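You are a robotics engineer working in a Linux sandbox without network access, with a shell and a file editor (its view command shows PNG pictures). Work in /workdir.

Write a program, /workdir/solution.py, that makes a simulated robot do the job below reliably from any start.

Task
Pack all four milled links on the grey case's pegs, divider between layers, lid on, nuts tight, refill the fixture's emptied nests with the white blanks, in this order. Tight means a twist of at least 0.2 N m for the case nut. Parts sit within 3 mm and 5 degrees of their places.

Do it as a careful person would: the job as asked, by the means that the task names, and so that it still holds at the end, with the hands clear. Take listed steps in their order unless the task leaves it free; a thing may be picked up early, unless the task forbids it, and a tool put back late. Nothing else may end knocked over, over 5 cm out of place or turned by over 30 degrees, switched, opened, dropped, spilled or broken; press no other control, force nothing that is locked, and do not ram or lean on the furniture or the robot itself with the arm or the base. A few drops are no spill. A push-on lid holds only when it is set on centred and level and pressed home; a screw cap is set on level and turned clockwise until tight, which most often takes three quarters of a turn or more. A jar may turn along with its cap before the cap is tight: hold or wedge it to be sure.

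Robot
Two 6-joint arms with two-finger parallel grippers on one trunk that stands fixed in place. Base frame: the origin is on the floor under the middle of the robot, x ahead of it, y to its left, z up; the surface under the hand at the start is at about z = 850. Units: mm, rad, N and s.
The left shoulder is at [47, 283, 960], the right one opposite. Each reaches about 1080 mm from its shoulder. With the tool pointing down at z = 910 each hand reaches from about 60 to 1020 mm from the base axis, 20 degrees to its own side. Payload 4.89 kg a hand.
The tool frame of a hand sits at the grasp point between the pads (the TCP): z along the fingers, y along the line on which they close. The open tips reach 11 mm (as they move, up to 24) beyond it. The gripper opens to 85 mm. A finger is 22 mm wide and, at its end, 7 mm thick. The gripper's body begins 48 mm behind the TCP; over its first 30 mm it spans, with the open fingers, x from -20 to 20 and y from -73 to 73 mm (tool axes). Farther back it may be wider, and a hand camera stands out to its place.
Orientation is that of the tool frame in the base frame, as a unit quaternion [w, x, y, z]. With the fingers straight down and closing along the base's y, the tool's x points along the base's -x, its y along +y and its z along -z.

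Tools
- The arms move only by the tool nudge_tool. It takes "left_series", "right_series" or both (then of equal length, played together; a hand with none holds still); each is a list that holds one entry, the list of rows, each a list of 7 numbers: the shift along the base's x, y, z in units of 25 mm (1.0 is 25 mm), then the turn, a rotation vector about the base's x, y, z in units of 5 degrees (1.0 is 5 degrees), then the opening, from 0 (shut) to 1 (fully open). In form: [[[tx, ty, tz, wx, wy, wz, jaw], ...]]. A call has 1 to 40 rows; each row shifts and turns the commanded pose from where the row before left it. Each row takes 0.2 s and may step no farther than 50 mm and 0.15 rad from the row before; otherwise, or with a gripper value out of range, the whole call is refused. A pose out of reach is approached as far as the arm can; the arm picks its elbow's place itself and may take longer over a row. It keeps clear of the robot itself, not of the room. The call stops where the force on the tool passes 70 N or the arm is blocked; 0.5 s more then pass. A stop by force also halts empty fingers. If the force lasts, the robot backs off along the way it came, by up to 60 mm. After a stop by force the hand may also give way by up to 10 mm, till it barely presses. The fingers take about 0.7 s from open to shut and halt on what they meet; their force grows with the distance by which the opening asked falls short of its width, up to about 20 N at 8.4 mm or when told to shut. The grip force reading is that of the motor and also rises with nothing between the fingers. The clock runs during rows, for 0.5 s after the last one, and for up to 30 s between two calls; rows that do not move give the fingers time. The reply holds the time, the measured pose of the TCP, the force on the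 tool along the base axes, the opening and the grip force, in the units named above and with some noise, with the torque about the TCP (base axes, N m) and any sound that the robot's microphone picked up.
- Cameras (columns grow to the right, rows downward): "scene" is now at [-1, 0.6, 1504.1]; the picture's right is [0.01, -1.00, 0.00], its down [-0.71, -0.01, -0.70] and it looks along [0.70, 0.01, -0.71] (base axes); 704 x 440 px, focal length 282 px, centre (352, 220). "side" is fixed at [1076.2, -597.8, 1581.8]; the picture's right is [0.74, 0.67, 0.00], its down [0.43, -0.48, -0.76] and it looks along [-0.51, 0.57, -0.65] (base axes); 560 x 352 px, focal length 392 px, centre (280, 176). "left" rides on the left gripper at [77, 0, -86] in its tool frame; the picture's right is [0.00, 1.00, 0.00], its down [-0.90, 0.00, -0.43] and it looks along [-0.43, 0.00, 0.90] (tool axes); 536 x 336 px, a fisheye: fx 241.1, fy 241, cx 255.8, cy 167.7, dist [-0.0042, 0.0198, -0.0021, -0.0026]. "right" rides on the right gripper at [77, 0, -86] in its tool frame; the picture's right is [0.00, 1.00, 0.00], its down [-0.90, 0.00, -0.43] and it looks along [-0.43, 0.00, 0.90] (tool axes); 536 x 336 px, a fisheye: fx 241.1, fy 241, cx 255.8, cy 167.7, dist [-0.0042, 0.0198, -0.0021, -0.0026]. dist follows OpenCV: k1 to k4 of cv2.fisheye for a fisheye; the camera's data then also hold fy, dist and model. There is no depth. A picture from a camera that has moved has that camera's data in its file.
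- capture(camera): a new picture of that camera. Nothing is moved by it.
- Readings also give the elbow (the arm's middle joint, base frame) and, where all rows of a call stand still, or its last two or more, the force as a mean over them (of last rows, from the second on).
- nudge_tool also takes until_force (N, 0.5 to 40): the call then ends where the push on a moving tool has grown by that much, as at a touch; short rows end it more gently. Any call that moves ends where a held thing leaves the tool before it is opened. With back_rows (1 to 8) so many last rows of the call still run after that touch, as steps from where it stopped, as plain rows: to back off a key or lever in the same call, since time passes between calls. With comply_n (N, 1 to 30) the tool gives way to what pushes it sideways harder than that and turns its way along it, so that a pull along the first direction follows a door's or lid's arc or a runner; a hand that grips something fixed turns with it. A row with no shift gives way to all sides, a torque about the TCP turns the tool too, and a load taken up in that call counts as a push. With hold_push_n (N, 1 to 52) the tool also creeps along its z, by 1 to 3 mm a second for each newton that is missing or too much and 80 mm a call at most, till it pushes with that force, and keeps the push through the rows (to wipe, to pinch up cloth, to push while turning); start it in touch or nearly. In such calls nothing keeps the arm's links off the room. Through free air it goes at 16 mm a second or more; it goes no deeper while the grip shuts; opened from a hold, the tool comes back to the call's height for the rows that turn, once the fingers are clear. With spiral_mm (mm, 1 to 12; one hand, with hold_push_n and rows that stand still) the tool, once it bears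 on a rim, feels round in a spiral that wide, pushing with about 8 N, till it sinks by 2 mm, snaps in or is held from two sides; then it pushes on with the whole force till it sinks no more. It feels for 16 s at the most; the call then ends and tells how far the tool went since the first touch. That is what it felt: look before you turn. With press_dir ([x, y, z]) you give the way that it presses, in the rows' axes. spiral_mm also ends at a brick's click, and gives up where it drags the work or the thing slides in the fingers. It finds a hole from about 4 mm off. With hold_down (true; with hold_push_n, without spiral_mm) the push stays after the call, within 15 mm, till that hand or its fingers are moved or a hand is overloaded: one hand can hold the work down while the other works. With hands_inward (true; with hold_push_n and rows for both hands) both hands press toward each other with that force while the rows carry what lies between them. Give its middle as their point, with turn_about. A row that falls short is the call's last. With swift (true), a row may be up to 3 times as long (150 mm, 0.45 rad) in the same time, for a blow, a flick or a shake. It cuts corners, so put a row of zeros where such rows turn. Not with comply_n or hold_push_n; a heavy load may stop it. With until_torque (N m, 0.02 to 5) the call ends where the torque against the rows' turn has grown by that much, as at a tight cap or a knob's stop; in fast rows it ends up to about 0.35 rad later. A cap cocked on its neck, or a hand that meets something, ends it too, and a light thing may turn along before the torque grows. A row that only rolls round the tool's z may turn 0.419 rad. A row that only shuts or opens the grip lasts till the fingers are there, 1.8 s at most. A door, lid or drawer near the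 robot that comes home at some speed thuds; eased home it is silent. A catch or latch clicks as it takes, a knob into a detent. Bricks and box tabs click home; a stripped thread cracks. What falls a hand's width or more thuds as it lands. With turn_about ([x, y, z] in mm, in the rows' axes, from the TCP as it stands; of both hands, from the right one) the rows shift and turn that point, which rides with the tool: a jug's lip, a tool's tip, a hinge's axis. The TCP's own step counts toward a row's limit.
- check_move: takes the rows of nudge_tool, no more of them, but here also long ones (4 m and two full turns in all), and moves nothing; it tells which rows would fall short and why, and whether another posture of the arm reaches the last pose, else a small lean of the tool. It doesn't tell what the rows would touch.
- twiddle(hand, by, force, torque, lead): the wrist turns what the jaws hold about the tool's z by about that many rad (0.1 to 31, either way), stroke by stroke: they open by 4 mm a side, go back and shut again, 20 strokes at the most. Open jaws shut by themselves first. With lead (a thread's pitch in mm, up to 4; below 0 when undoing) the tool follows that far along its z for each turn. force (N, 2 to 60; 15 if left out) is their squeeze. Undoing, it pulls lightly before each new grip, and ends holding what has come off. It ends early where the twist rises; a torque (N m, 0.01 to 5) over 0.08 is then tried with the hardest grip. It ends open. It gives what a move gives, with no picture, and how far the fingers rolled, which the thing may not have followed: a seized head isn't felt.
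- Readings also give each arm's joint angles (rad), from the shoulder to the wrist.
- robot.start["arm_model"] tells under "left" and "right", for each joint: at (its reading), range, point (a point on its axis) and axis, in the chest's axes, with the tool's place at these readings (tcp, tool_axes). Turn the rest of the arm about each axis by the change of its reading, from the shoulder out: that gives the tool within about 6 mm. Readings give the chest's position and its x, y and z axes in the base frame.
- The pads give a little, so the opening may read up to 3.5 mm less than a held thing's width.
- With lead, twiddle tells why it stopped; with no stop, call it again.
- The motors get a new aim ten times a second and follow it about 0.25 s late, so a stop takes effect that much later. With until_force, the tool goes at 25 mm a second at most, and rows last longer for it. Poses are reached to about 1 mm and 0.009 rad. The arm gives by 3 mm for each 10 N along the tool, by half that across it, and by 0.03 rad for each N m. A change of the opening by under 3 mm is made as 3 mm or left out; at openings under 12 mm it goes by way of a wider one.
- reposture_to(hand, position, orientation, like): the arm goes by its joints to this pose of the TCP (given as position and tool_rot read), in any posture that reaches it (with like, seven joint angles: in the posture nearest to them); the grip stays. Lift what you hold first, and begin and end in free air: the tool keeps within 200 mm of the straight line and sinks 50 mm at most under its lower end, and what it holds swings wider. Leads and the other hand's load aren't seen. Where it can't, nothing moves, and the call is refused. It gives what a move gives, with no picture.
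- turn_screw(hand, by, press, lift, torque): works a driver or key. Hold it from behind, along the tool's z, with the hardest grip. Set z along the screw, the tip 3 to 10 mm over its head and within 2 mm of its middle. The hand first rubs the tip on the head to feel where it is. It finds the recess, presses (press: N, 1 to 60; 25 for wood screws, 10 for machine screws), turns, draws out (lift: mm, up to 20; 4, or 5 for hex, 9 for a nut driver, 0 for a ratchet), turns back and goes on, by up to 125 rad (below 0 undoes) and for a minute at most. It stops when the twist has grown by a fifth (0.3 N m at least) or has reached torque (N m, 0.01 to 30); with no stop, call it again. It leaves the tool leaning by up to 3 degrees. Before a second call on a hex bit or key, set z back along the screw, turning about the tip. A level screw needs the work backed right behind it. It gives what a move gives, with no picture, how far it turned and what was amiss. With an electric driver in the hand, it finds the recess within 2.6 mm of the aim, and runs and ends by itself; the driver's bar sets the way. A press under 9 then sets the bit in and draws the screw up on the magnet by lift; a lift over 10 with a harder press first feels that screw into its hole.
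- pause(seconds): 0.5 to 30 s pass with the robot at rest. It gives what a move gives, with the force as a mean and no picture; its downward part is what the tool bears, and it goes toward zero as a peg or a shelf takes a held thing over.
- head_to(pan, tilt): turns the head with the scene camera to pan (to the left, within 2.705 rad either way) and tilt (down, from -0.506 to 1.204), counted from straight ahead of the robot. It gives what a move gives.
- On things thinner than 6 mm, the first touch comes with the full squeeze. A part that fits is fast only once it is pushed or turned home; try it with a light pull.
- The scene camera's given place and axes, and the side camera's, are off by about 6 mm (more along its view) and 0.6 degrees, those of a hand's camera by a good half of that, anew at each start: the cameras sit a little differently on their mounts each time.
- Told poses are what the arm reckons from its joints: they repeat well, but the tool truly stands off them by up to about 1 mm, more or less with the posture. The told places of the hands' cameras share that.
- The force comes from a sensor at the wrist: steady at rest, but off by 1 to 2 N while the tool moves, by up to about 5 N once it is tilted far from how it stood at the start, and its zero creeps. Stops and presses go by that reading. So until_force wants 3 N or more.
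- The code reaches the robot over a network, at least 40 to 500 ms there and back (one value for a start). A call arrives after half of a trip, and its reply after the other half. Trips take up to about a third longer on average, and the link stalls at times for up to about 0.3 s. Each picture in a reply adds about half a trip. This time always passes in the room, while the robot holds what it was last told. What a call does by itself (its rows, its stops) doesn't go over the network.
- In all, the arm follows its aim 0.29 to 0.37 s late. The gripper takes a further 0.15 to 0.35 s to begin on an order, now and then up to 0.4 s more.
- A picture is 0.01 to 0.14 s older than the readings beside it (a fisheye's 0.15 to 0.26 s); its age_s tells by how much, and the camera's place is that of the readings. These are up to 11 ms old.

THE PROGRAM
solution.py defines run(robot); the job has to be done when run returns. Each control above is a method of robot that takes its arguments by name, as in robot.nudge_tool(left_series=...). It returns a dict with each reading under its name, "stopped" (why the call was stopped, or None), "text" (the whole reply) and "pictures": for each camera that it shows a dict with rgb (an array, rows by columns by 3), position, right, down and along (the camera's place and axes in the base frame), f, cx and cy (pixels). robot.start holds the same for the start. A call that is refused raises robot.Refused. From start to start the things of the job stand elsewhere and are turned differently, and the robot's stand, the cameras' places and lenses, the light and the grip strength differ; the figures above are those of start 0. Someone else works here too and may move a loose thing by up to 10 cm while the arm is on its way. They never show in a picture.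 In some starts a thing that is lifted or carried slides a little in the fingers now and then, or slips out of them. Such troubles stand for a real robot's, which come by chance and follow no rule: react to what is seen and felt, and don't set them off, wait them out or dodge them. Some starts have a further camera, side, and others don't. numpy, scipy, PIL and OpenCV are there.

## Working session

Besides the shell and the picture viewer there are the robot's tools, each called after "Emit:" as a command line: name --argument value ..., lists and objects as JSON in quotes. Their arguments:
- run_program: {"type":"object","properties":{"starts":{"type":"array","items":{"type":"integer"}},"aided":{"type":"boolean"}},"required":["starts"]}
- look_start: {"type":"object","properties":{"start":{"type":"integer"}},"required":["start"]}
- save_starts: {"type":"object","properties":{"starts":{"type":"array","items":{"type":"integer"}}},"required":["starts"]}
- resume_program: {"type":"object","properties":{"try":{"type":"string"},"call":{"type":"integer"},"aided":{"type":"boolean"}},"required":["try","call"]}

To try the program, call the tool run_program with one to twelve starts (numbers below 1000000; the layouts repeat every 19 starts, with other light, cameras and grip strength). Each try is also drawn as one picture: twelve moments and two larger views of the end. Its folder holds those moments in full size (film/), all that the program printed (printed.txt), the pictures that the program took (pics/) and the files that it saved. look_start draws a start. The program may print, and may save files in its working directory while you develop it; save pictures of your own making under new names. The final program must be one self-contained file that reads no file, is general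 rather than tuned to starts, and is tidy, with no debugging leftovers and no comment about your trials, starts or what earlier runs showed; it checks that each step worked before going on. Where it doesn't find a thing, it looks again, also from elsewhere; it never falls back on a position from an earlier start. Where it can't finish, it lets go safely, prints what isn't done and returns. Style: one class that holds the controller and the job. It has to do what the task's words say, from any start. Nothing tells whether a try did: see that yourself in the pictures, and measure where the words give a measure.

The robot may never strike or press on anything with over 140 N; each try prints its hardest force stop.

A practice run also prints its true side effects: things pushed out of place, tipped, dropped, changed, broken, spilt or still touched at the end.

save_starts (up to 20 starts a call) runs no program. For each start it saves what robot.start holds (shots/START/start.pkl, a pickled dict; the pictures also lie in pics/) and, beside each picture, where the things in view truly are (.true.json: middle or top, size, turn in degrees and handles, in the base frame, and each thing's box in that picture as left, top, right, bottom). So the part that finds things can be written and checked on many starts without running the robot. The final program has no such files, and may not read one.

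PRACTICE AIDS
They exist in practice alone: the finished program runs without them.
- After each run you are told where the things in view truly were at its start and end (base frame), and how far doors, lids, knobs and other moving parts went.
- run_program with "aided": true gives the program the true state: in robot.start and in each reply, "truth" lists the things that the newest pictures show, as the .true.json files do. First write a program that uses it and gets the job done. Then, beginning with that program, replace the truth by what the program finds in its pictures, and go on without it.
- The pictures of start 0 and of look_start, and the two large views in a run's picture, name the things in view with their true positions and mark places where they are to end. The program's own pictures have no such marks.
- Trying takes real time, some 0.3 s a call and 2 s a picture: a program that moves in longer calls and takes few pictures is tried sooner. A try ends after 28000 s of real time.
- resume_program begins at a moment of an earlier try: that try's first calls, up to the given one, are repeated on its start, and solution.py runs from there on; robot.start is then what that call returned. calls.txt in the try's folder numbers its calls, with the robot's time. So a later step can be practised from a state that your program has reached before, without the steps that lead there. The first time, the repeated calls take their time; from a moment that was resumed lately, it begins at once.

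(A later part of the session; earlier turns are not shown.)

View /workdir/v/a.png

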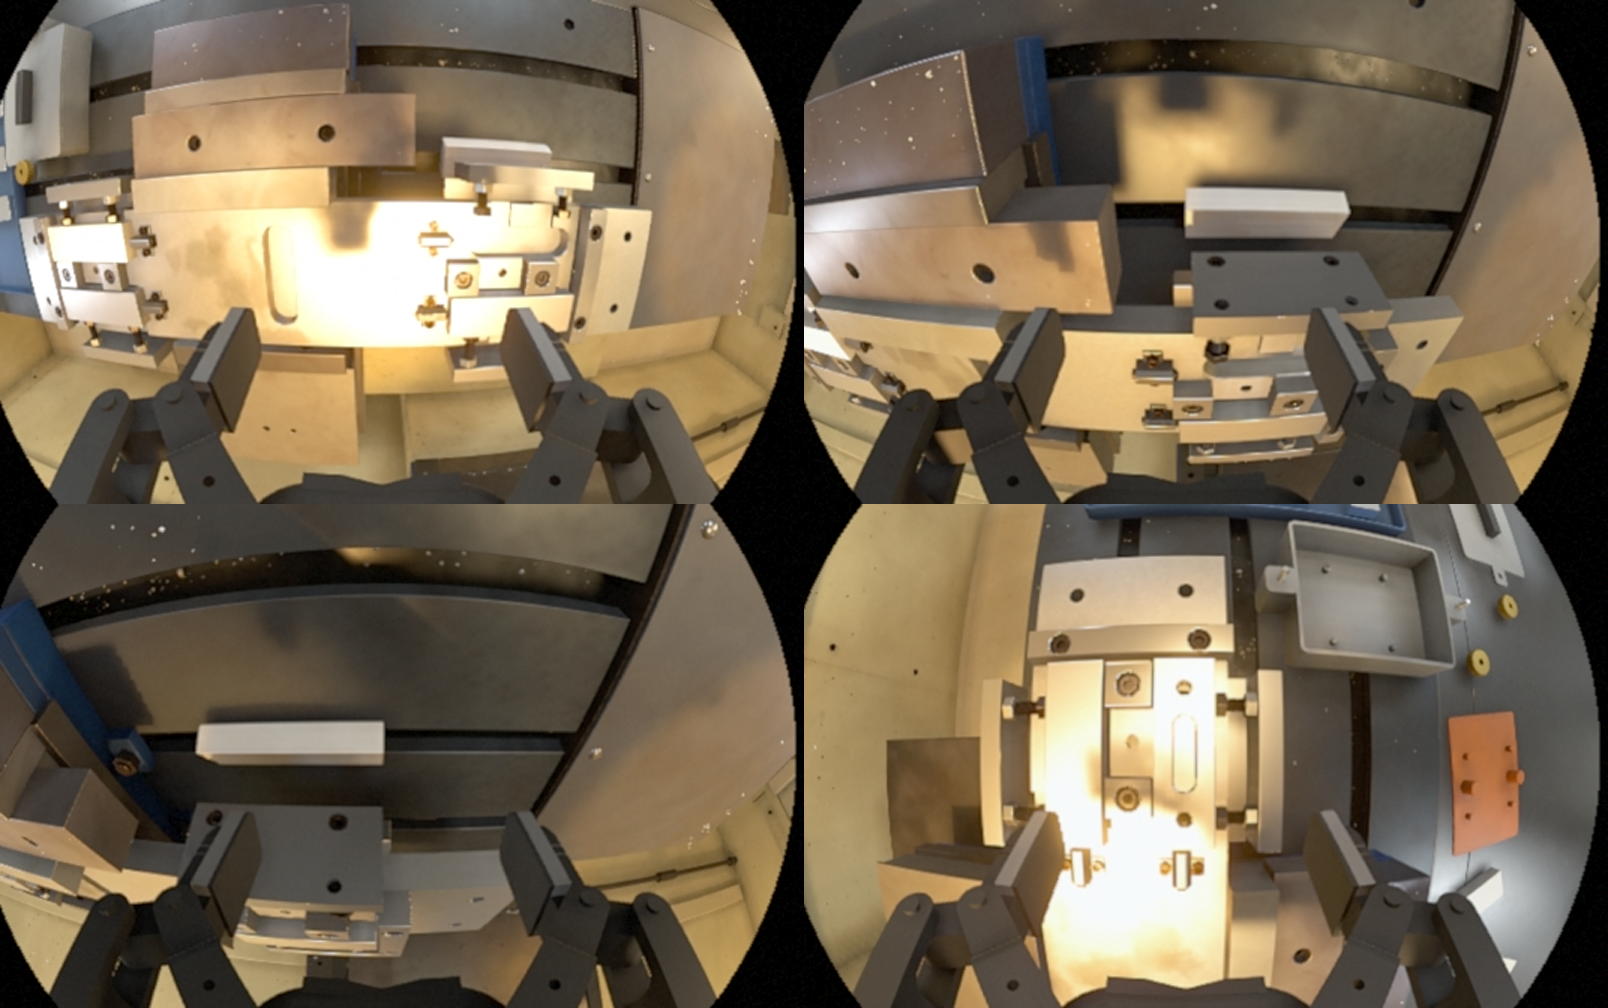

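```bash
cd /workdir && wc -l src/* && cat src/1_head* src/2_arms*
```

```text
  273 src/1_head.py
  135 src/2_arms.py
  237 src/3_vision.py
  141 src/4_find.py
  181 src/5_handle.py
  174 src/6_rescue.py
   75 src/7_nuts.py
  195 src/8_job.py
 1411 total
"""Packs the four milled links into their case, closes it and refills the fixture.

Every part is found by matching a model of its edges to the hand cameras' pictures. Before a part
is set down, it and its place are measured in one and the same picture, so that the errors of arm
and camera cancel; the last millimetre is found by feel. Lengths are in mm and angles in degrees
unless a name says otherwise; poses are 4 x 4 matrices in the base frame. A part's own frame has
its origin in the middle of its underside and x along its length.
"""
import itertools
from types import SimpleNamespace

import cv2
import numpy as np
from scipy import fft, ndimage, optimize
from scipy.spatial.transform import Rotation

HANDS = ("left", "right")
SIDE = {"left": 1, "right": -1}
SHOULDER = {hand: (60.0, 420.0 * SIDE[hand], 960.0) for hand in HANDS}
ARM_LENGTH = 817.2
BENCH_Z = 850.0
FULL_OPENING = 85.3
UP = (0.0, 0.0, 1.0)
LEAN = 25.5  # of the tool, so that its camera looks straight down

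# Points of the bench to look at, in this order, until a thing is found, and the headings and leans to look with.
LOOKOUTS = ((520, -200), (520, 200), (720, -380), (760, 0), (520, 0), (830, -80), (830, 140), (700, -180),
            (450, -450), (450, 420), (330, -150), (330, 150))
STANCES = ((0, 10), (90, LEAN), (90, 35), (0, -10), (0, -25), (-90, LEAN), (-90, 45))

# Length, width and height of the parts, and of the other postures in which they can come to rest after a fall.
SIZE = {
    "link": (100, 32, 16), "blank": (100, 32, 16), "nut": (26, 26, 16), "divider": (134, 104, 3), "lid": (142, 112, 4),
    "bar on edge": (100, 16, 32), "link upside down": (100, 32, 16), "link on end": (16, 32, 100),
    "nut upside down": (26, 26, 16), "nut on edge": (16, 26, 26),
}
BARS, PLATES, ROUND = ("link", "blank"), ("divider", "lid"), ("nut", "nut upside down")
QUARTER_TURNED = {"link upside down": "link on end", "link on end": "link",
                  "nut upside down": "nut on edge", "nut on edge": "nut"}
GRIP_WIDTH = {**{kind: size[1] for kind, size in SIZE.items()}, "divider": 14, "lid": 60}
UPRIGHT_GRIP = {"nut": 3.0, "nut upside down": 2.0, "nut on edge": 8.0, "bar on edge": 18.0}  # the fingertips' height
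CASE_FLOOR, CASE_RIM, STUD_TOP, STUD_X = 4.0, 43.0, 59.0, 82.0
PEG_X, PEG_Y, PEG_HEIGHT, KNOB_Y = 29.0, 34.0, 7.0, 36.0
TRAY_FLOOR, LOOSE_TOP = 4.0, 22.0
NUT_PITCH, NUT_OPENING = 1.0, 37.0
NUT_DROP = 6.5  # how far a nut slides down its stud before the thread takes
TIGHT = 0.2  # N m
NEST_FLOOR, NEST_WALL, NEST_PITCH, FIXTURE_TOP = 77.0, 20.0, 356.0, 101.0
NESTS = ("right nest", "left nest")
GUARD_CORNER = (-180.0, 118.0, 313.0)  # from the left nest; the spindle's guard lies beyond it on all three axes
APRON = 490.0  # from the nests to the middle of the bench's front strip
LARGE = ("divider", "lid", "case", "closed case", *NESTS)
NEST_GRIP = {"right nest": (90, 6.5), "left nest": (-90, -11.5)}  # the tool's heading; where the fingers fit in
STANDS_AT = {"link": TRAY_FLOOR, "right nest": NEST_FLOOR, "left nest": NEST_FLOOR}

# Offsets to try where a part does not go in, in units of its play.
RING = [(0, 0), (1, 0), (-1, 0), (0.5, 0.9), (-0.5, -0.9), (-0.5, 0.9), (0.5, -0.9)]
PROBES = [(0, 0)] + RING + [(1.8 * x, 1.8 * y) for x, y in RING]

# How far a pose may stray from its first guess: shifts in mm, turns in degrees.
ON_BENCH = (20, 20, 0.15, 0.1, 0.1, 10)
RESTING = (20, 20, 1.0, 0.1, 0.1, 10)
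ON_UNKNOWN_LEVEL = (20, 20, 3.0, 0.1, 0.1, 10)
IN_HAND = (5, 5, 3.0, 1.5, 1.5, 5)
NOT_TIPPED = (5, 5, 0.3, 0.15, 0.15, 5)
SLID_DOWN = (0.3, 0.3, 6.0, 1.0, 1.0, 5)
FALLEN = (20, 20, 10.0, 8.0, 8.0, 10)
TIPS = ((20, 0, 0), (-20, 0, 0), (0, 20, 0), (0, -20, 0))  # further first guesses for a part that has fallen

# Columns of an edge model, and the roles of its points. Points that face nowhere count only on the silhouette.
POINT, TANGENT, FACING, BRIGHTER, ROLE = slice(0, 3), slice(3, 6), slice(6, 9), 9, 10
OUTLINE, HOLE, DETAIL = 0, 1, 2


def frame(x=0.0, y=0.0, z=0.0, yaw=0.0):
    pose = turn((0, 0, yaw))
    pose[:3, 3] = x, y, z
    return pose


def turn(degrees):
    pose = np.eye(4)
    pose[:3, :3] = cv2.Rodrigues(np.radians(np.asarray(degrees, float)))[0]
    return pose


def small_move(six):
    pose = turn(six[3:])
    pose[:3, 3] = six[:3]
    return pose


def six_of(pose):
    return np.r_[pose[:3, 3], Rotation.from_matrix(pose[:3, :3]).as_rotvec(degrees=True)]


def shifted(pose, x=0.0, y=0.0, z=0.0):
    return frame(x, y, z) @ pose


def carried(pose, points):
    return np.asarray(points, float) @ pose[:3, :3].T + pose[:3, 3]


def yaw_of(pose):
    return float(np.degrees(np.arctan2(-pose[0, 1], pose[1, 1])))


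def tilt_of(pose):
    return float(np.degrees(np.arccos(min(1.0, abs(pose[2, 2])))))


def levelled(pose):
    return frame(*pose[:3, 3], yaw_of(pose))


def apart(a, b):
    return float(np.linalg.norm(a[:2, 3] - b[:2, 3]))


def twist_between(a, b):
    """The turn about the vertical between two poses of a part whose ends are alike."""
    return (yaw_of(a) - yaw_of(b) + 90) % 180 - 90


def tool_pose(x, y, z, yaw=0.0, lean=0.0):
    """The fingers point down; a lean brings the camera over them and the wrist the other way."""
    return frame(x, y, z, yaw) @ turn((0, 180 + lean, 0))


def poses_between(start, goal, step):
    """Evenly spaced poses that end at the goal; the turn about the vertical never goes round the back."""
    shift, swing = goal[:3, 3] - start[:3, 3], yaw_of(goal) - yaw_of(start)
    rest = six_of(frame(yaw=-swing) @ goal @ np.linalg.inv(start))[3:]
    count = int(np.ceil(max(1, np.linalg.norm(shift) / step, np.hypot(swing, np.linalg.norm(rest)) / 8)))
    upright = shifted(start, *-start[:3, 3])
    return [frame(*start[:3, 3] + shift * share, swing * share) @ turn(rest * share) @ upright
            for share in np.linspace(0, 1, count + 1)[1:]]


def tip_reach(width):
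    """How far the fingertips reach beyond the TCP at this opening."""
    return float(np.interp(width, (13, 25, 32, 38, 51, 65, 85), (25, 24.6, 24, 23.4, 21.3, 18.3, 11.5)))


def brassiness(colours):
    """About 0.5 for brass and 0 for grey or orange."""
    red, green, blue = np.moveaxis(colours, -1, 0)
    return np.clip((green - blue) / (green + blue + 12), 0, 1) * (0.95 * green < red) * (red < 1.9 * green)


def box_corners(xs, ys, zs):
    return np.array(list(itertools.product(xs, ys, zs)), float)


def edge(a, b, z, brighter=1, role=OUTLINE, facing=UP, margin=0.0, step=4.0):
    """Points on a level edge; brighter tells whether its left side tends to be the brighter one."""
    a, b = np.array([*a, z], float), np.array([*b, z], float)
    length = np.linalg.norm(b - a)
    tangent = (b - a) / length
    count = max(2, round((length - 2 * margin) / step))
    along = margin + (np.arange(count) + 0.5) * (length - 2 * margin) / count
    return np.c_[a + along[:, None] * tangent, np.tile([*tangent, *facing, brighter, role], (count, 1))]


def rectangle(xs, ys, z, brighter=1, role=OUTLINE, margin=1.5, step=4.0, foot=False):
    """The edges of a top face, or those at the foot of a block, which show from their own side."""
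    (x0, x1), (y0, y1) = sorted(xs), sorted(ys)
    corners = [(x0, y0), (x1, y0), (x1, y1), (x0, y1), (x0, y0)]
    outward = [(0, -1, 0), (1, 0, 0), (0, 1, 0), (-1, 0, 0)]
    return np.vstack([edge(corners[i], corners[i + 1], z, brighter, role, outward[i] if foot else UP, margin, step)
                      for i in range(4)])


def circle(x, y, z, radius, brighter=1, role=OUTLINE, count=16, facing=(0.0, 1.0)):
    """Points on a level circle; facing tells from where they show, in parts outward and upward."""
    angle = np.linspace(0, 2 * np.pi, count, endpoint=False)
    cos, sin, one = np.cos(angle), np.sin(angle), np.ones(count)
    return np.c_[x + radius * cos, y + radius * sin, z * one, -sin, cos, 0 * one,
                 facing[0] * cos, facing[0] * sin, facing[1] * one, brighter * one, role * one]


def knurled_head(top, foot):
    """The rims, each as height and radius, where they outline a nut's head; the near top rim only glares."""
    return np.vstack([circle(0, 0, *top, count=36, facing=(-0.9, 0.35)), circle(0, 0, *foot, count=30, facing=(1, 0))])


def nut_on_edge():
    """A nut that stands on its knurls, with its top toward -x."""
    pose = frame(8, 0, 13) @ turn((0, -90, 0))
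    model = np.vstack([circle(0, 0, z, radius, 0, count=count, facing=(0, 0))
                       for z, radius, count in ((15.4, 13.0, 36), (5.9, 12.65, 36), (0.3, 6.5, 18))])
    model[:, POINT], model[:, TANGENT] = carried(pose, model[:, POINT]), model[:, TANGENT] @ pose[:3, :3].T
    return model


def eared_outline(z, ear_end):
    """The outline that case and lid share: a plate with an ear at each end."""
    plate = rectangle((-71, 71), (-56, 56), z, margin=7)
    ears = [rectangle((s * 66, s * ear_end), (-11, 11), z, margin=5, step=2.0) for s in (1, -1)]
    return np.vstack([plate[np.abs(plate[:, 1]) > 13]] + [e[np.abs(e[:, 0]) > 73] for e in ears])


def nest_model(out, plate_hole, blocks):
    """One end of the fixture, seen from the floor of its near nest; out is the way to that end."""
    plate_end = out * (plate_hole + 25)
    parts = [circle(x, out * plate_hole, 0.4, 4.5, -1, HOLE) for x in (-0.7, 65.5)]
    parts += [circle(x, out * 59.05, 19.5, 5.9, -1, HOLE) for x in (-7.7, 66.7)]
    parts += [edge((x, out * 78), (x, plate_end), 0.4, 0, margin=3) for x in (-24.4, 90.5)]
    parts += [edge((-24.4, plate_end), (90.5, plate_end), 0.4, 0, margin=3),
              edge((-25.6, out * 67.9), (86, out * 67.9), 19.5, 0, margin=3),
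              rectangle((-51.8, -39), (-43.6, 53.1), 15.7),
              rectangle((43, 75), (-50, 50), 16, 0)]
    parts += [circle(29.5, y, 14.2, 6.5, 0) for y in blocks]
    return np.vstack(parts)


def build_models():
    bar = [rectangle((-50, 50), (-16, 16), 16, step=3.0),
           rectangle((-50, 50), (-16, 16), 0, 0, DETAIL, step=6.0, foot=True)]
    pegs = list(itertools.product((PEG_X, -PEG_X), (PEG_Y, -PEG_Y)))
    return {
        "blank": np.vstack(bar),
        "link": np.vstack(bar[:1] + [circle(s * PEG_Y, 0, 16, 3.85, -1, HOLE, 20) for s in (1, -1)]),
        "divider": np.vstack([rectangle((-67, 67), (-52, 52), 3, margin=5)]
                             + [circle(0, s * KNOB_Y, 20, 6.9, 0, DETAIL, 20) for s in (1, -1)]
                             + [circle(x, y, 10, 2.5, 0, DETAIL, 8) for x, y in pegs]),
        "lid": np.vstack([eared_outline(4, 94), rectangle((-30, 30), (-7, 7), 21, -1, DETAIL, 3, 6.0)]
                         + [circle(s * STUD_X, 0, 4, 3.4, -1, HOLE) for s in (1, -1)]),
        "case": np.vstack([eared_outline(CASE_RIM, 93), rectangle((-68, 68), (-53, 53), CASE_RIM, -1, margin=5)]),
        "closed case": np.vstack([eared_outline(CASE_RIM + 4, 94),
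                                  rectangle((-30, 30), (-7, 7), CASE_RIM + 21, -1, OUTLINE, 3, 6.0)]),
        "nut": np.vstack([knurled_head((15.4, 13.0), (5.9, 12.65)), circle(0, 0, 16, 2.95, -1, HOLE)]),
        "nut upside down": np.vstack([knurled_head((10.1, 12.65), (0.6, 13.0)), circle(0, 0, 16, 2.95, -1, HOLE),
                                      circle(0, 0, 16, 6.5, 0, DETAIL)]),
        "nut on edge": nut_on_edge(),
        "bar on edge": np.vstack([rectangle((-50, 50), (-8, 8), 32, step=3.0),
                                  rectangle((-50, 50), (-8, 8), 0, 0, DETAIL, step=6.0, foot=True)]),
        "right nest": nest_model(-1, 96.6, (23.5, -36.5)),
        "left nest": nest_model(1, 107.5, (20, -42)),
    }


np.set_printoptions(suppress=True, linewidth=200)  #DBG
def trace(*a): print(*a, file=open("log.txt", "a"), flush=True)  #DBG
def show(f): return (f"<{f.kind} {show(f.pose)} sup {f.support:.2f} hol {f.holes:.2f} seen {f.seen:.2f} dbt {f.doubt:.2f}>" if hasattr(f, "kind") else "None" if f is None else "(%.1f %.1f %.1f y%.2f t%.2f)" % (*f[:3, 3], yaw_of(f), tilt_of(f)))  #DBG
MODELS = build_models()
CAMERA_MOUNT = frame(77, 0, -86) @ turn((0, -LEAN, 0)) @ turn((0, 0, 90))
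CAMERA_BODY = carried(CAMERA_MOUNT, box_corners((-25, 0, 25), (-20, 20), (-35, 5)))


class LinkPacker:
    """The controller and the job. A step that cannot go on raises RuntimeError."""

    def __init__(self, robot):
        self.robot = robot
        self.readings = dict(robot.start)
        self.aim = {hand: self.pose(hand) for hand in HANDS}
        self.jaw = {hand: 1.0 for hand in HANDS}
        self.parked = set()
        self.mount_error = {hand: np.eye(4) for hand in HANDS}
        self.bench = {hand: BENCH_Z for hand in HANDS}
        self.held = {hand: None for hand in HANDS}
        self.overviews = []
        self.first_views = []  # of the whole work area, before anything was moved
        self.case = None
        self.divider_in_case = frame(z=CASE_FLOOR + 16)
        self.nests = {}
        self.placed = []
        self.free_spots = []
        self.lost_at = None  # where the part at hand went astray
        self.laid_at = None  # where it was laid down again
        self.failed_grips = []

    # ------------------------------------------------------------------ arms

    def pose(self, hand):
        pose = frame(*self.readings[hand + "_position"])
        pose[:3, :3] = Rotation.from_quat(np.roll(self.readings[hand + "_tool_rot"], -1)).as_matrix()
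        return pose

    def width(self, hand):
        return self.readings[hand + "_gripper_width"]

    @staticmethod
    def wrist_joints(hand, tool):
        """The joint at the forearm's end and the one behind the tool, with the tool at this pose."""
        wrist, offset = carried(tool, (0, 0, -242.0)), 133.3 * SIDE[hand]
        x, y, _ = wrist - SHOULDER[hand]
        heading = np.arctan2(y, x) + np.arcsin(offset / max(np.hypot(x, y), 134.0))
        across = np.array([-np.sin(heading), np.cos(heading), 0.0])
        axis = np.cross(tool[:3, 2], across)
        return np.array([wrist + offset * across - 99.7 * axis / np.linalg.norm(axis), wrist])

    def spare_reach(self, hand, tool):
        """How much farther the arm could stretch with its tool at this pose."""
        return ARM_LENGTH - float(np.linalg.norm(self.wrist_joints(hand, tool)[0] - SHOULDER[hand]))

    def near_guard(self, hand, tool):
        """Whether the wrist would come close to the spindle's guard."""
        if not self.nests:
            return False
        gaps = np.maximum(carried(self.nests["left nest"], GUARD_CORNER) - self.wrist_joints(hand, tool), 0)
        return np.linalg.norm(gaps, axis=1).min() < 85

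    def within_reach(self, hand, tool):
        """The pose, taken to the right as far as the guard needs and drawn back as far as the arm does."""
        poses = (shifted(tool, y=-aside) for aside in range(0, 400, 5))
        tool = next((pose for pose in poses if not self.near_guard(hand, pose)), tool)
        poses = (shifted(tool, x=-back) for back in range(0, 200, 5))
        return next((pose for pose in poses if self.spare_reach(hand, pose) > 8), tool)

    def move(self, hand, *goals, opening=None, step=45.0, still=0, **options):
        """Moves the tool through these poses and tells why it was stopped, or None."""
        if opening is not None:
            self.jaw[hand] = min(1.0, opening / FULL_OPENING)
        path = [self.aim[hand], *goals]
        poses = path[:1] + [pose for a, b in zip(path, path[1:]) for pose in poses_between(a, b, step)]
        poses += path[-1:] * still
        rows = [[*map(float, np.r_[(b - a)[:3, 3] / 25, six_of(b @ np.linalg.inv(a))[3:] / 5]), self.jaw[hand]]
                for a, b in zip(poses, poses[1:])]
        for first in range(0, len(rows), 40):
            self.readings.update(self.robot.nudge_tool(**{hand + "_series": [rows[first:first + 40]]}, **options))
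            if self.readings["stopped"]:
                break
        stopped = self.readings["stopped"]
        drift = six_of(np.linalg.inv(path[-1]) @ self.pose(hand))
        lost_track = stopped or "hold_push_n" in options or np.abs(drift).max() > 3
        self.aim[hand] = self.pose(hand) if lost_track else path[-1] @ small_move(0.25 * drift)
        if stopped or np.abs(drift).max() > 3: trace("   move", hand, show(path[-1]), "->", show(self.pose(hand)), self.readings[hand + "_wrist_force"], self.width(hand), (stopped or "")[:150])  #DBG
        if self.held[hand]:
            self.check_hold(hand)
        return stopped

    def set_opening(self, hand, opening):
        self.move(hand, opening=opening, still=1)

    def settle(self, hand, goal, tolerance):
        """The joints stop a little off their aim, differently each time: comes back until they are close."""
        for attempt in range(6):
            self.move(hand, shifted(goal, z=5) @ frame(1.5, 1.5, 0, 1.5), goal)
            miss = np.hypot(apart(self.pose(hand), goal), twist_between(self.pose(hand), goal))
            if miss < tolerance + 0.04 * attempt:
                break
        trace("   settle", attempt, round(miss, 2))  #DBG

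    def obstacles(self):
        """Boxes around the case, the fixture and its vise, each as pose, two corners and height."""
        if not self.nests:
            return [(frame(), (-2000, -2000), (2000, 2000), FIXTURE_TOP)]
        nest = self.nests["right nest"]
        return [(self.case, (-71, -56), (71, 56), CASE_RIM + 4), (self.case, (-95, -13), (95, 13), CASE_RIM + 25),
                (nest, (-55, -122), (120, 490), FIXTURE_TOP), (nest, (-155, 70), (120, 260), FIXTURE_TOP)]

    def depths(self, hand, tool, solids, floor, margin):
        """How deep the corners of these solids, which ride on the tool, lie under the tops of the things around."""
        points = carried(tool, np.vstack(solids))
        tops = np.full(len(points), floor)
        for pose, low, high, top in self.obstacles():
            local = carried(np.linalg.inv(pose), points)[:, :2]
            inside = np.all((local + margin > low) & (local - margin < high), axis=1)
            tops[inside] = np.maximum(tops[inside], top)
        return self.bench[hand] + tops - points[:, 2]

    def rise_needed(self, hand, tool):
        """How much higher the tool has to be for gripper, camera and load to clear all things."""
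        held = self.held[hand]
        solids = self.gripper_solids(self.width(hand)) + [CAMERA_BODY]
        solids += self.part_solids(held.kind, held.grip) if held else self.gripper_solids(FULL_OPENING)
        return 14 + self.depths(hand, tool, solids, LOOSE_TOP if held else STUD_TOP, 22).max()

    def raised(self, hand, tool):
        return shifted(tool, z=max(0.0, self.rise_needed(hand, tool)))

    def travel(self, hand, goal, opening=None):
        """Goes to the goal with the other arm out of the way."""
        self.park(HANDS[hand == "left"])
        self.parked.discard(hand)
        self.fly(hand, goal, opening)

    def fly(self, hand, goal, opening=None):
        """Goes up, across and down to the goal; a load is carried gently and no higher than it has to be."""
        step = 25.0 if self.held[hand] else 45.0
        way = [self.within_reach(hand, pose) for pose in [self.aim[hand], *poses_between(self.aim[hand], goal, step - 1)]]
        heights = ndimage.maximum_filter1d([pose[2, 3] + self.rise_needed(hand, pose) for pose in way], 3)
        way = [self.within_reach(hand, shifted(pose, z=max(0.0, z - pose[2, 3]))) for pose, z in zip(way, heights)]
        stopped = way[0][2, 3] > self.aim[hand][2, 3] + 1 and self.move(hand, way[0], step=step)
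        stopped = stopped or self.move(hand, *way[1:], goal, opening=opening, step=step, still=2)
        if stopped:
            self.move(hand, shifted(self.pose(hand), -15, 0, 15))
            raise RuntimeError(f"the {hand} arm was stopped on its way")
        if np.linalg.norm(self.pose(hand)[:3, 3] - goal[:3, 3]) > 15:
            raise RuntimeError(f"the {hand} arm did not reach its goal")

    def park(self, hand):
        if hand not in self.parked:
            self.fly(hand, tool_pose(330, 430 * SIDE[hand], 1080), None if self.held[hand] else FULL_OPENING)
            self.parked.add(hand)

    def lower(self, hand, depth, force=4.0, step=4.0):
        """Lowers the tool by this much or until it touches, and tells whether it touched."""
        return bool(self.move(hand, shifted(self.aim[hand], z=-depth), step=step, until_force=force))

    def check_hold(self, hand):
        held = self.held[hand]
        if self.width(hand) < GRIP_WIDTH[held.kind] - 5 or "left the" in (self.readings["stopped"] or ""):
            self.held[hand], self.lost_at = None, self.pose(hand) @ held.grip
            raise RuntimeError(f"the {held.kind} slipped out of the fingers")
```

```bash
cd /workdir && cat src/3_vision* src/4_find*
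```

```text
    # ------------------------------------------------------------------ pictures

    def look(self, hand):
        self.shots = getattr(self, "shots", 0) + 1; trace("   picture", self.shots, hand, show(self.pose(hand)), self.width(hand), "t", self.readings["t"])  #DBG
        self.readings.update(self.robot.capture(camera=hand))
        return self.view_of(hand, self.readings["pictures"][hand], self.pose(hand), self.width(hand))

    def view_of(self, hand, picture, tool, width):
        """A picture with its camera's corrected pose and a map of the pixels that show the room."""
        told = np.eye(4)
        u, _, vt = np.linalg.svd(np.array([picture["right"], picture["down"], picture["along"]], float).T)
        told[:3, :3], told[:3, 3] = u @ vt, picture["position"]
        image = cv2.GaussianBlur(picture["rgb"].astype(np.float32), (0, 0), 0.7)
        view = SimpleNamespace(hand=hand, lens=picture, image=image, tool=tool, told=told,
                               camera=told @ self.mount_error[hand])
        rows, columns = np.indices(image.shape[:2])
        view.clear = np.hypot(columns - picture["cx"], rows - picture["cy"]) < 1.1 * picture["f"]
        view.clear[:3] = view.clear[-3:] = view.clear[:, :3] = view.clear[:, -3:] = False
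        view = self.without(view, [carried(view.tool, solid) for solid in self.gripper_solids(width)])
        slope = np.linalg.norm(image[:, 2:] - image[:, :-2], axis=2)[view.clear[:, 1:-1]] / 2
        view.faint = float(np.clip(3.0 * np.percentile(slope, 30), 1.5, 5.0))
        return view

    @staticmethod
    def gripper_solids(width):
        """Convex pieces that cover the gripper, in the tool frame."""
        half, tip = width / 2, tip_reach(width)
        elbow_y, elbow_z = np.interp(width, (0, 85), (54, 64)), np.interp(width, (0, 85), (-58, -84))
        slices = [
            ((11.5, half, half + 7.5, tip), (11.5, half, half + 14, tip - 38)),
            ((13, half, half + 15, tip - 38), (13, half + 1, half + 32, tip - 48), (13, half + 1, half + 32, tip - 57)),
            ((20, half + 1, half + 14, tip - 42), (20, 5, 21, -77)),
            ((14, half + 18, half + 32, tip - 51), (14, elbow_y - 12, elbow_y + 9, elbow_z)),
            ((22, 0, 42, -52), (38, 0, 42, -80)),
        ]
        return [np.vstack([box_corners((-x, 0, x), (side * y0, side * y1), (z,)) for x, y0, y1, z in piece])
                for piece in slices for side in (1, -1)]

    @staticmethod
    def part_solids(kind, pose):
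        boxes = [SIZE[kind]] + ([(188, 22, 4), (60, 14, 22)] if kind == "lid" else [])
        spread = np.linspace(-0.5, 0.5, 5)
        return [carried(pose, box_corners(x * spread, y * spread, (0, z))) for x, y, z in boxes]

    def without(self, view, solids):
        """The view with all that these convex solids hide left out."""
        hidden = np.zeros(view.clear.shape, np.uint8)
        for solid in solids:
            cv2.fillConvexPoly(hidden, cv2.convexHull(np.round(self.project(view, solid)).astype(np.int32)), 1)
        clear = view.clear & (cv2.dilate(hidden, np.ones((5, 5), np.uint8)) == 0)
        return SimpleNamespace(**{**vars(view), "clear": clear})

    @staticmethod
    def project(view, points):
        local = (points - view.camera[:3, 3]) @ view.camera[:3, :3]
        lens = view.lens
        radius = np.hypot(local[..., 0], local[..., 1]) + 1e-9
        angle = np.minimum(np.arctan2(radius, local[..., 2]), 1.45)
        scale = angle * np.polyval([*lens["dist"][::-1], 1.0], angle ** 2) / radius
        return local[..., :2] * scale[..., None] * (lens["f"], lens["fy"]) + (lens["cx"], lens["cy"])

    @staticmethod
    def shows(view, pixels):
        height, width = view.clear.shape
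        columns, rows = np.moveaxis(np.round(pixels).astype(int), -1, 0)
        return view.clear[np.clip(rows, 0, height - 1), np.clip(columns, 0, width - 1)]

    def colours(self, view, pose, points):
        """The colours at those of a part's points that show."""
        pixels = self.project(view, carried(pose, points))
        columns, rows = np.round(pixels[self.shows(view, pixels)]).astype(int).T
        return view.image[rows, columns] + 1.0

    def colour(self, view, pose, points):
        colours = self.colours(view, pose, points)
        return np.median(colours, axis=0) if len(colours) >= 3 else None

    # ------------------------------------------------------------------ edge models

    def visible_edges(self, view, model, pose):
        """The model's points that the camera can see; those that lie in the case may be behind its walls."""
        points = carried(pose, model[:, POINT])
        sight, pixels = view.camera[:3, 3] - points, self.project(view, points)
        seen = np.sum(sight * (model[:, FACING] @ pose[:3, :3].T), axis=1) > 0.15 * np.linalg.norm(sight, axis=1)
        if not model[:, FACING].any():
            seen[cv2.convexHull(pixels.astype(np.float32), returnPoints=False).ravel()] = True
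        if self.case is not None:
            depth = self.case[2, 3] + CASE_RIM - points[:, 2]
            in_case, at_rim = (np.abs(carried(np.linalg.inv(self.case), spots)[:, :2])
                               for spots in (points, points + sight * (depth / sight[:, 2])[:, None]))
            seen &= (depth < 6) | np.any(in_case > (72, 57), axis=1) | np.all(at_rim < (66.5, 51.5), axis=1)
        return model[seen & self.shows(view, pixels)]

    def measure_edges(self, view, model, pose, radius):
        """For each model point: the nearest fitting edge across it, its normal and a weight."""
        points = carried(pose, model[:, POINT])
        pixels = self.project(view, points)
        along = self.project(view, points + 0.1 * model[:, TANGENT] @ pose[:3, :3].T) - pixels
        along /= np.linalg.norm(along, axis=1, keepdims=True)
        normal = np.c_[along[:, 1], -along[:, 0]]
        steps = np.arange(-radius - 0.75, radius + 0.8, 0.25)
        profiles = []
        for aside in (-0.8, 0.0, 0.8):
            at = (pixels + aside * along)[:, None] + normal[:, None] * steps[:, None]
            profiles.append(cv2.remap(view.image, at.astype(np.float32), None, cv2.INTER_CUBIC))
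        profile = sum(profiles) / 3
        slope, steps = profile[:, 4:] - profile[:, :-4], steps[2:-2]
        strength = np.linalg.norm(slope, axis=2)
        crosswise = np.linalg.norm(profiles[2] - profiles[0], axis=2)[:, 2:-2] / 1.6
        merit = np.sqrt(strength) * np.exp(-0.5 * (steps / (0.6 * radius)) ** 2)
        merit *= np.where(slope.sum(axis=2) * model[:, BRIGHTER, None] < 0, 0.5, 1.0)
        merit *= (strength > view.faint) & (crosswise < 0.6 * strength)
        merit = merit[:, 1:-1] * ((strength[:, 1:-1] >= strength[:, :-2]) & (strength[:, 1:-1] > strength[:, 2:]))
        index, best = np.arange(len(points)), merit.argmax(axis=1) + 1
        before, peak, after = (strength[index, best + k] for k in (-1, 0, 1))
        offset = steps[best] + 0.125 * np.clip((before - after) / np.minimum(before - 2 * peak + after, -1e-6), -1, 1)
        weight = (merit.max(axis=1) > 0) * np.minimum(1.0, peak / (4 * view.faint))
        return pixels + normal * offset[:, None], normal, weight

    def fit(self, views, kind, guess, freedom=RESTING, radii=(5, 3.5, 2.5, 1.5, 1.5)):
        """Refines a part's pose on the edges in these views and tells how well the result is borne out."""
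        pose, whole = guess, MODELS[kind]
        stiffness = np.diag(1.0 / np.square(freedom))
        if kind in ROUND:
            stiffness[5, 5] = 100.0
        for radius in radii:
            shown = [(view, self.visible_edges(view, whole, pose)) for view in views]
            if min(len(model) for _, model in shown) < 12:
                return SimpleNamespace(kind=kind, pose=guess, support=0.0, holes=0.0, seen=0.0, doubt=np.inf)
            measured = [self.measure_edges(view, model, pose, radius) for view, model in shown]
            found, normal, weight = map(np.concatenate, zip(*measured))

            def misses(trial):
                pixels = np.vstack([self.project(view, carried(trial, model[:, POINT])) for view, model in shown])
                return np.sum((pixels - found) * normal, axis=1)

            miss = misses(pose)
            jacobian = np.stack([(misses(pose @ small_move(0.01 * unit)) - miss) / 0.01 for unit in np.eye(6)], axis=1)
            for _ in range(4):
                trust = weight / (1 + (4 * miss / radius) ** 2) / 0.5 ** 2
                information = jacobian.T @ (jacobian * trust[:, None]) + stiffness
                pull = jacobian.T @ (trust * miss) + stiffness @ six_of(np.linalg.inv(guess) @ pose)
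                pose = pose @ small_move(-np.linalg.solve(information, pull))
                miss = misses(pose)
        matched = (weight > 0) & (np.abs(miss) < 0.9)
        roles = np.concatenate([model[:, ROLE] for _, model in shown])
        main, holes = roles != DETAIL, roles == HOLE
        spread = np.sqrt(np.diag(np.linalg.inv(information)))
        return SimpleNamespace(
            kind=kind, pose=pose,
            support=matched[main].sum() / max(main.sum(), 1),
            holes=matched[holes].sum() / max(holes.sum(), 1),
            seen=main.sum() / np.sum(whole[:, ROLE] != DETAIL) / len(views),
            doubt=float(max(spread[0], spread[1], spread[5])))

    def edge_directions(self, view, xs, ys, z):
        """Edge directions on a level plane, as complex numbers of twice their angle."""
        points = np.stack(np.broadcast_arrays(xs[:, None], ys[None, :], z), axis=-1)
        pixels = self.project(view, points)
        pixels_per_cell = (xs[1] - xs[0]) * view.lens["f"] / np.linalg.norm(points - view.camera[:3, 3], axis=-1)
        plan = cv2.remap(view.image, pixels.astype(np.float32), None, cv2.INTER_LINEAR)
        slope = cv2.Sobel(plan, cv2.CV_32F, 0, 1, scale=1 / 8) + 1j * cv2.Sobel(plan, cv2.CV_32F, 1, 0, scale=1 / 8)
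        energy = np.sum(np.abs(slope) ** 2, axis=2) + (1.5 * view.faint * pixels_per_cell) ** 2
        return (np.sum(slope ** 2, axis=2) / energy * self.shows(view, pixels)).astype(np.complex64)

    def candidates(self, view, kind, centre, reach, swing, cell, count):
        """The level poses around centre at which the part's outline matches the picture best."""
        model = MODELS[kind][MODELS[kind][:, ROLE] != DETAIL]
        radius = np.hypot(model[:, 0], model[:, 1]).max()
        size = fft.next_fast_len(int(2 * (reach + radius) / cell) + 4)
        offsets = (np.arange(size) - size // 2) * cell
        xs, ys = centre[0, 3] + offsets, centre[1, 3] + offsets
        levels = np.round(model[:, 2] / 8)
        layers = [(model[levels == level], fft.fft2(self.edge_directions(
            view, xs, ys, centre[2, 3] + model[levels == level, 2].mean()))) for level in np.unique(levels)]
        steps = 0 if kind == "nut" else int(np.ceil(swing / np.degrees(1.8 * cell / radius)))
        best, best_yaw = np.full((size, size), -1.0), np.zeros((size, size))
        for yaw in yaw_of(centre) + np.linspace(-swing, swing, 2 * steps + 1) * (steps > 0):
            spin, product = np.exp(1j * np.radians(yaw)), 0
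            for points, spectrum in layers:
                at = (points[:, 0] + 1j * points[:, 1]) * spin / cell
                template = np.zeros((size, size), np.complex64)
                np.add.at(template, (np.round(at.real).astype(int), np.round(at.imag).astype(int)),
                          -((points[:, 3] + 1j * points[:, 4]) * spin) ** 2)
                product = product + spectrum * np.conj(fft.fft2(template))
            score = fft.ifft2(product).real / len(model)
            best_yaw[score > best] = yaw
            best = np.maximum(best, score)
        best[np.maximum.outer(np.abs(offsets), np.abs(offsets)) > reach] = -1
        rows, columns = np.nonzero((best == ndimage.maximum_filter(best, int(8 / cell) | 1)) & (best > 0.08))
        order = np.argsort(-best[rows, columns])[:count]
        return [frame(xs[i], ys[j], centre[2, 3], best_yaw[i, j]) for i, j in zip(rows[order], columns[order])]

    def looks_right(self, view, found):
        """Whether colours and holes agree with the kind of part that was matched."""
        kind, pose = found.kind, found.pose
        if kind not in ("nut", *BARS, *PLATES):
            return True
        if kind == "link":
            return found.holes > 0.45
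        length, width, height = SIZE[kind]
        spread = np.array((-0.35, -0.2, 0.2, 0.35))
        top = self.colour(view, pose, box_corners(length * spread * (0.9 if kind == "nut" else 1), width * spread, (height,)))
        if top is None:
            return False
        red, green, blue = top
        if kind == "divider":
            return red > 1.4 * green and red > 2.0 * blue
        if kind == "nut":
            return found.holes > 0.3 and brassiness(top) > 0.2
        if kind == "lid":
            handle = self.colour(view, pose, box_corners((-20, -10, 0, 10, 20), (-2, 2), (20,)))
            return red < 1.5 * green and (handle is None or handle.sum() < 0.8 * top.sum())
        around = self.colours(view, pose, rectangle((-60, 60), (-32, 32), 0)[:, POINT])
        if len(around) < 10 or np.mean(around[:, 2] / around[:, 0] > 1.35 * blue / red) > 0.6:
            return False  # the blanks in the blue tray are of aluminium
        holes = self.fit([view], "link", pose, (0.05,) * 6, radii=(1.5,)).holes
        return holes < 0.45 and red < 1.5 * blue and top.sum() > 1.15 * np.percentile(around.sum(axis=1), 40)

    def search(self, view, kind, centre, reach, swing=90.0, freedom=RESTING, count=8):
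        """All parts of this kind within reach of centre, the best matched first."""
        distance = np.linalg.norm(view.camera[:3, 3] - centre[:3, 3])
        cell = float(np.clip(max(distance / 170, reach / 200), 1.0, 2.2))
        guesses = self.candidates(view, kind, centre, reach, swing, cell, count)
        if freedom == FALLEN:
            guesses += [guess @ turn(tip) for guess in guesses[:3] for tip in TIPS]
        results = [self.fit([view], kind, guess, freedom) for guess in (centre, *guesses)]
        return self.ranked(found for found in results if found.support > 0.55 and found.seen > 0.3
                           and found.doubt < 4 and self.looks_right(view, found))

    @staticmethod
    def ranked(results):
        """The matches from the best down, each thing only once."""
        results = sorted(results, key=lambda found: -(found.support - 0.3) * np.sqrt(found.seen))
        return [a for i, a in enumerate(results)
                if all(apart(a.pose, b.pose) > (80 if a.kind in LARGE else 20) for b in results[:i])]

    # ------------------------------------------------------------------ finding things

    @staticmethod
    def viewpoint(place, distance, yaw=0.0, lean=LEAN):
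        """The tool pose from which the camera looks at the place from this far away."""
        tool = tool_pose(0, 0, 0, yaw, lean)
        return shifted(tool, *place[:3, 3] - carried(tool @ CAMERA_MOUNT, (0, 0, distance)))

    @staticmethod
    def nearer_hand(place):
        return HANDS[int(place[1, 3] < -50 - 0.4 * max(0, place[0, 3] - 750))]

    def look_over(self, place, distance, hand=None):
        """Looks down at a place, in the first stance that the arm reaches well, or else from as near as it gets."""
        hand = hand or self.nearer_hand(place)
        poses = [self.raised(hand, self.viewpoint(place, distance, yaw * SIDE[hand], lean)) for yaw, lean in STANCES]
        pose = max(poses, key=lambda pose: min(self.spare_reach(hand, pose), 15) - 300 * self.near_guard(hand, pose))
        self.travel(hand, self.within_reach(hand, pose), FULL_OPENING)
        return self.look(hand)

    def survey(self, x, y):
        view = self.look_over(frame(x, y, BENCH_Z), 340)
        view.centre, view.disturbed = (x, y), []
        self.overviews.append(view)
        return view

    def sightings(self, kind, views):
        """What these overviews show of one kind of thing, the best matched first."""
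        results = []
        for view in views:
            view.camera = view.told @ self.mount_error[view.hand]
            centre = frame(*view.centre, self.bench[view.hand] + STANDS_AT.get(kind, 0))
            swing = 8 if kind in NESTS else 90
            for found in self.search(view, kind, centre, 280, swing, ON_UNKNOWN_LEVEL, count=20 if kind == "nut" else 10):
                if self.is_loose(kind, found.pose) and all(apart(found.pose, pose) > 20 for _, pose in view.disturbed):
                    results.append(found)
        trace("  sightings", *map(show, self.ranked(results)))  #DBG
        return self.ranked(results)

    def hints(self, kind):
        """Yields where a thing seems to be: first from the pictures at hand, then from new ones."""
        tried = []
        for lookout in (None, *LOOKOUTS):
            for found in self.sightings(kind, [self.survey(*lookout)] if lookout else self.overviews)[:3]:
                if sum(apart(found.pose, pose) < 15 for pose in tried) < 2:
                    tried.append(found.pose)
                    yield found.pose

    def is_loose(self, kind, pose):
        """Whether this is neither a part already in its place nor an aluminium blank in a tray or a rear nest."""
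        if kind == "blank":
            x, y, _ = pose[:3, 3] - self.nests["right nest"][:3, 3]
            if x > -215 and y < -200 or any(apart(pose, nest @ frame(x=59)) < 15 for nest in self.nests.values()):
                return False
        return all(kind != other or np.linalg.norm((pose - seat)[:3, 3]) > 11 for other, seat in self.placed)

    def clutter(self, spot):
        """The share of sharp edges that the first overviews show on the bench around this spot."""
        patch = box_corners(np.arange(-80, 100, 3), np.arange(-130, 130, 3), (0,))
        edges = [SimpleNamespace(**{**vars(view), "image": ndimage.morphological_gradient(view.image.mean(axis=2), 3)})
                 for view in self.first_views[:2]]
        return np.mean(np.concatenate([self.colours(view, frame(*spot, BENCH_Z), patch) for view in edges]) > 30)

    def calibrate(self, hand):
        """Finds how the hand's camera sits on its mount, and the bench's height, from views of a plate."""
        for kind in ("lid", "divider")[::-SIDE[hand]]:
            for hint in self.hints(kind):
                views = self.views_around(hand, kind, hint)
                if views and self.adjust_mount(hand, kind, views):
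                    return
        raise RuntimeError(f"no plate was found to check the {hand} camera on")

    def views_around(self, hand, kind, pose):
        """Pictures of a part from several sides, each with the part's pose in it; begins anew if that moves."""
        stances = ((0, 0, 235, 0), (0, 25, 215, 120), (0, 25, 215, -120), (-80, 28, 205, 0), (0, 25, 320, 0), (80, 28, 205, 0))
        views = []
        for _ in range(14):
            yaw, lean, distance, aside = stances[len(views)]
            tool = self.viewpoint(pose, distance, yaw * SIDE[hand], lean) @ frame(y=aside)
            self.travel(hand, self.within_reach(hand, tool), FULL_OPENING)
            view = self.look(hand)
            results = [found for found in self.search(view, kind, pose, 130, freedom=(20, 20, 5, 1, 1, 10)) if found.support > 0.75]
            trace("  calibration view", *map(show, results))  #DBG
            if not results:
                return None
            turned = results[0].pose @ frame(yaw=180 * (abs(six_of(np.linalg.inv(pose) @ results[0].pose)[5]) > 90))
            if apart(turned, pose) > (22 if views else 40):
                views = []
            else:
                views.append((view, turned))
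            pose = levelled(turned)
            if len(views) == len(stances):
                return views
        return None

    def adjust_mount(self, hand, kind, views):
        first = levelled(views[0][1])

        def unpack(values):
            return small_move(values[:6]), shifted(first, *values[6:9]) @ frame(yaw=values[9])

        def misses(values):
            mount_error, part = unpack(values)
            terms = [values[:6] / (3, 3, 3, 0.4, 0.4, 0.4)]
            for view, model, (found, normal, weight) in measurements:
                view.camera = view.told @ mount_error
                pixels = self.project(view, carried(part, model[:, POINT]))
                terms.append(np.sum((pixels - found) * normal, axis=1) * np.sqrt(weight) / 0.4)
            return np.concatenate(terms)

        measurements = []
        for view, pose in views:
            model = self.visible_edges(view, MODELS[kind][MODELS[kind][:, ROLE] != DETAIL], pose)
            measurements.append((view, model, self.measure_edges(view, model, pose, 1.5)))
        result = optimize.least_squares(misses, np.zeros(10), loss="soft_l1")
        trace("calibrate", hand, kind, result.x.round(2), show(unpack(result.x)[1]), "miss80", round(np.percentile(np.abs(result.fun), 80), 3))  #DBG
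        if np.percentile(np.abs(result.fun), 80) > 1.5:
            return False
        self.mount_error[hand], part = unpack(result.x)
        self.bench[hand] = part[2, 3]
        return True

    def find_fixed(self, kind):
        """Finds the case or a nest and makes sure of it from close by."""
        for hint in self.hints(kind):
            view = self.look_over(hint, 260 if kind == "case" else 200, "left" if kind in NESTS else None)
            found = self.find_near(view, kind, hint)
            if found and found.support > 0.75 and found.seen > 0.6:
                return found.pose
        raise RuntimeError(f"the {kind} was not found")

    def find_near(self, view, kind, last, least=0.65):
        """The case or a nest in this view, at or around the pose where it was last seen."""
        guess = frame(*last[:2, 3], self.bench[view.hand] + STANDS_AT.get(kind, 0), yaw_of(last))
        for reach, swing in ((8, 3), (130, 8 if kind in NESTS else 45)):
            results = self.search(view, kind, guess, reach, swing, count=4)
            trace("  near", *map(show, results))  #DBG
            if results and results[0].support > least:
                return results[0]
        return None
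```

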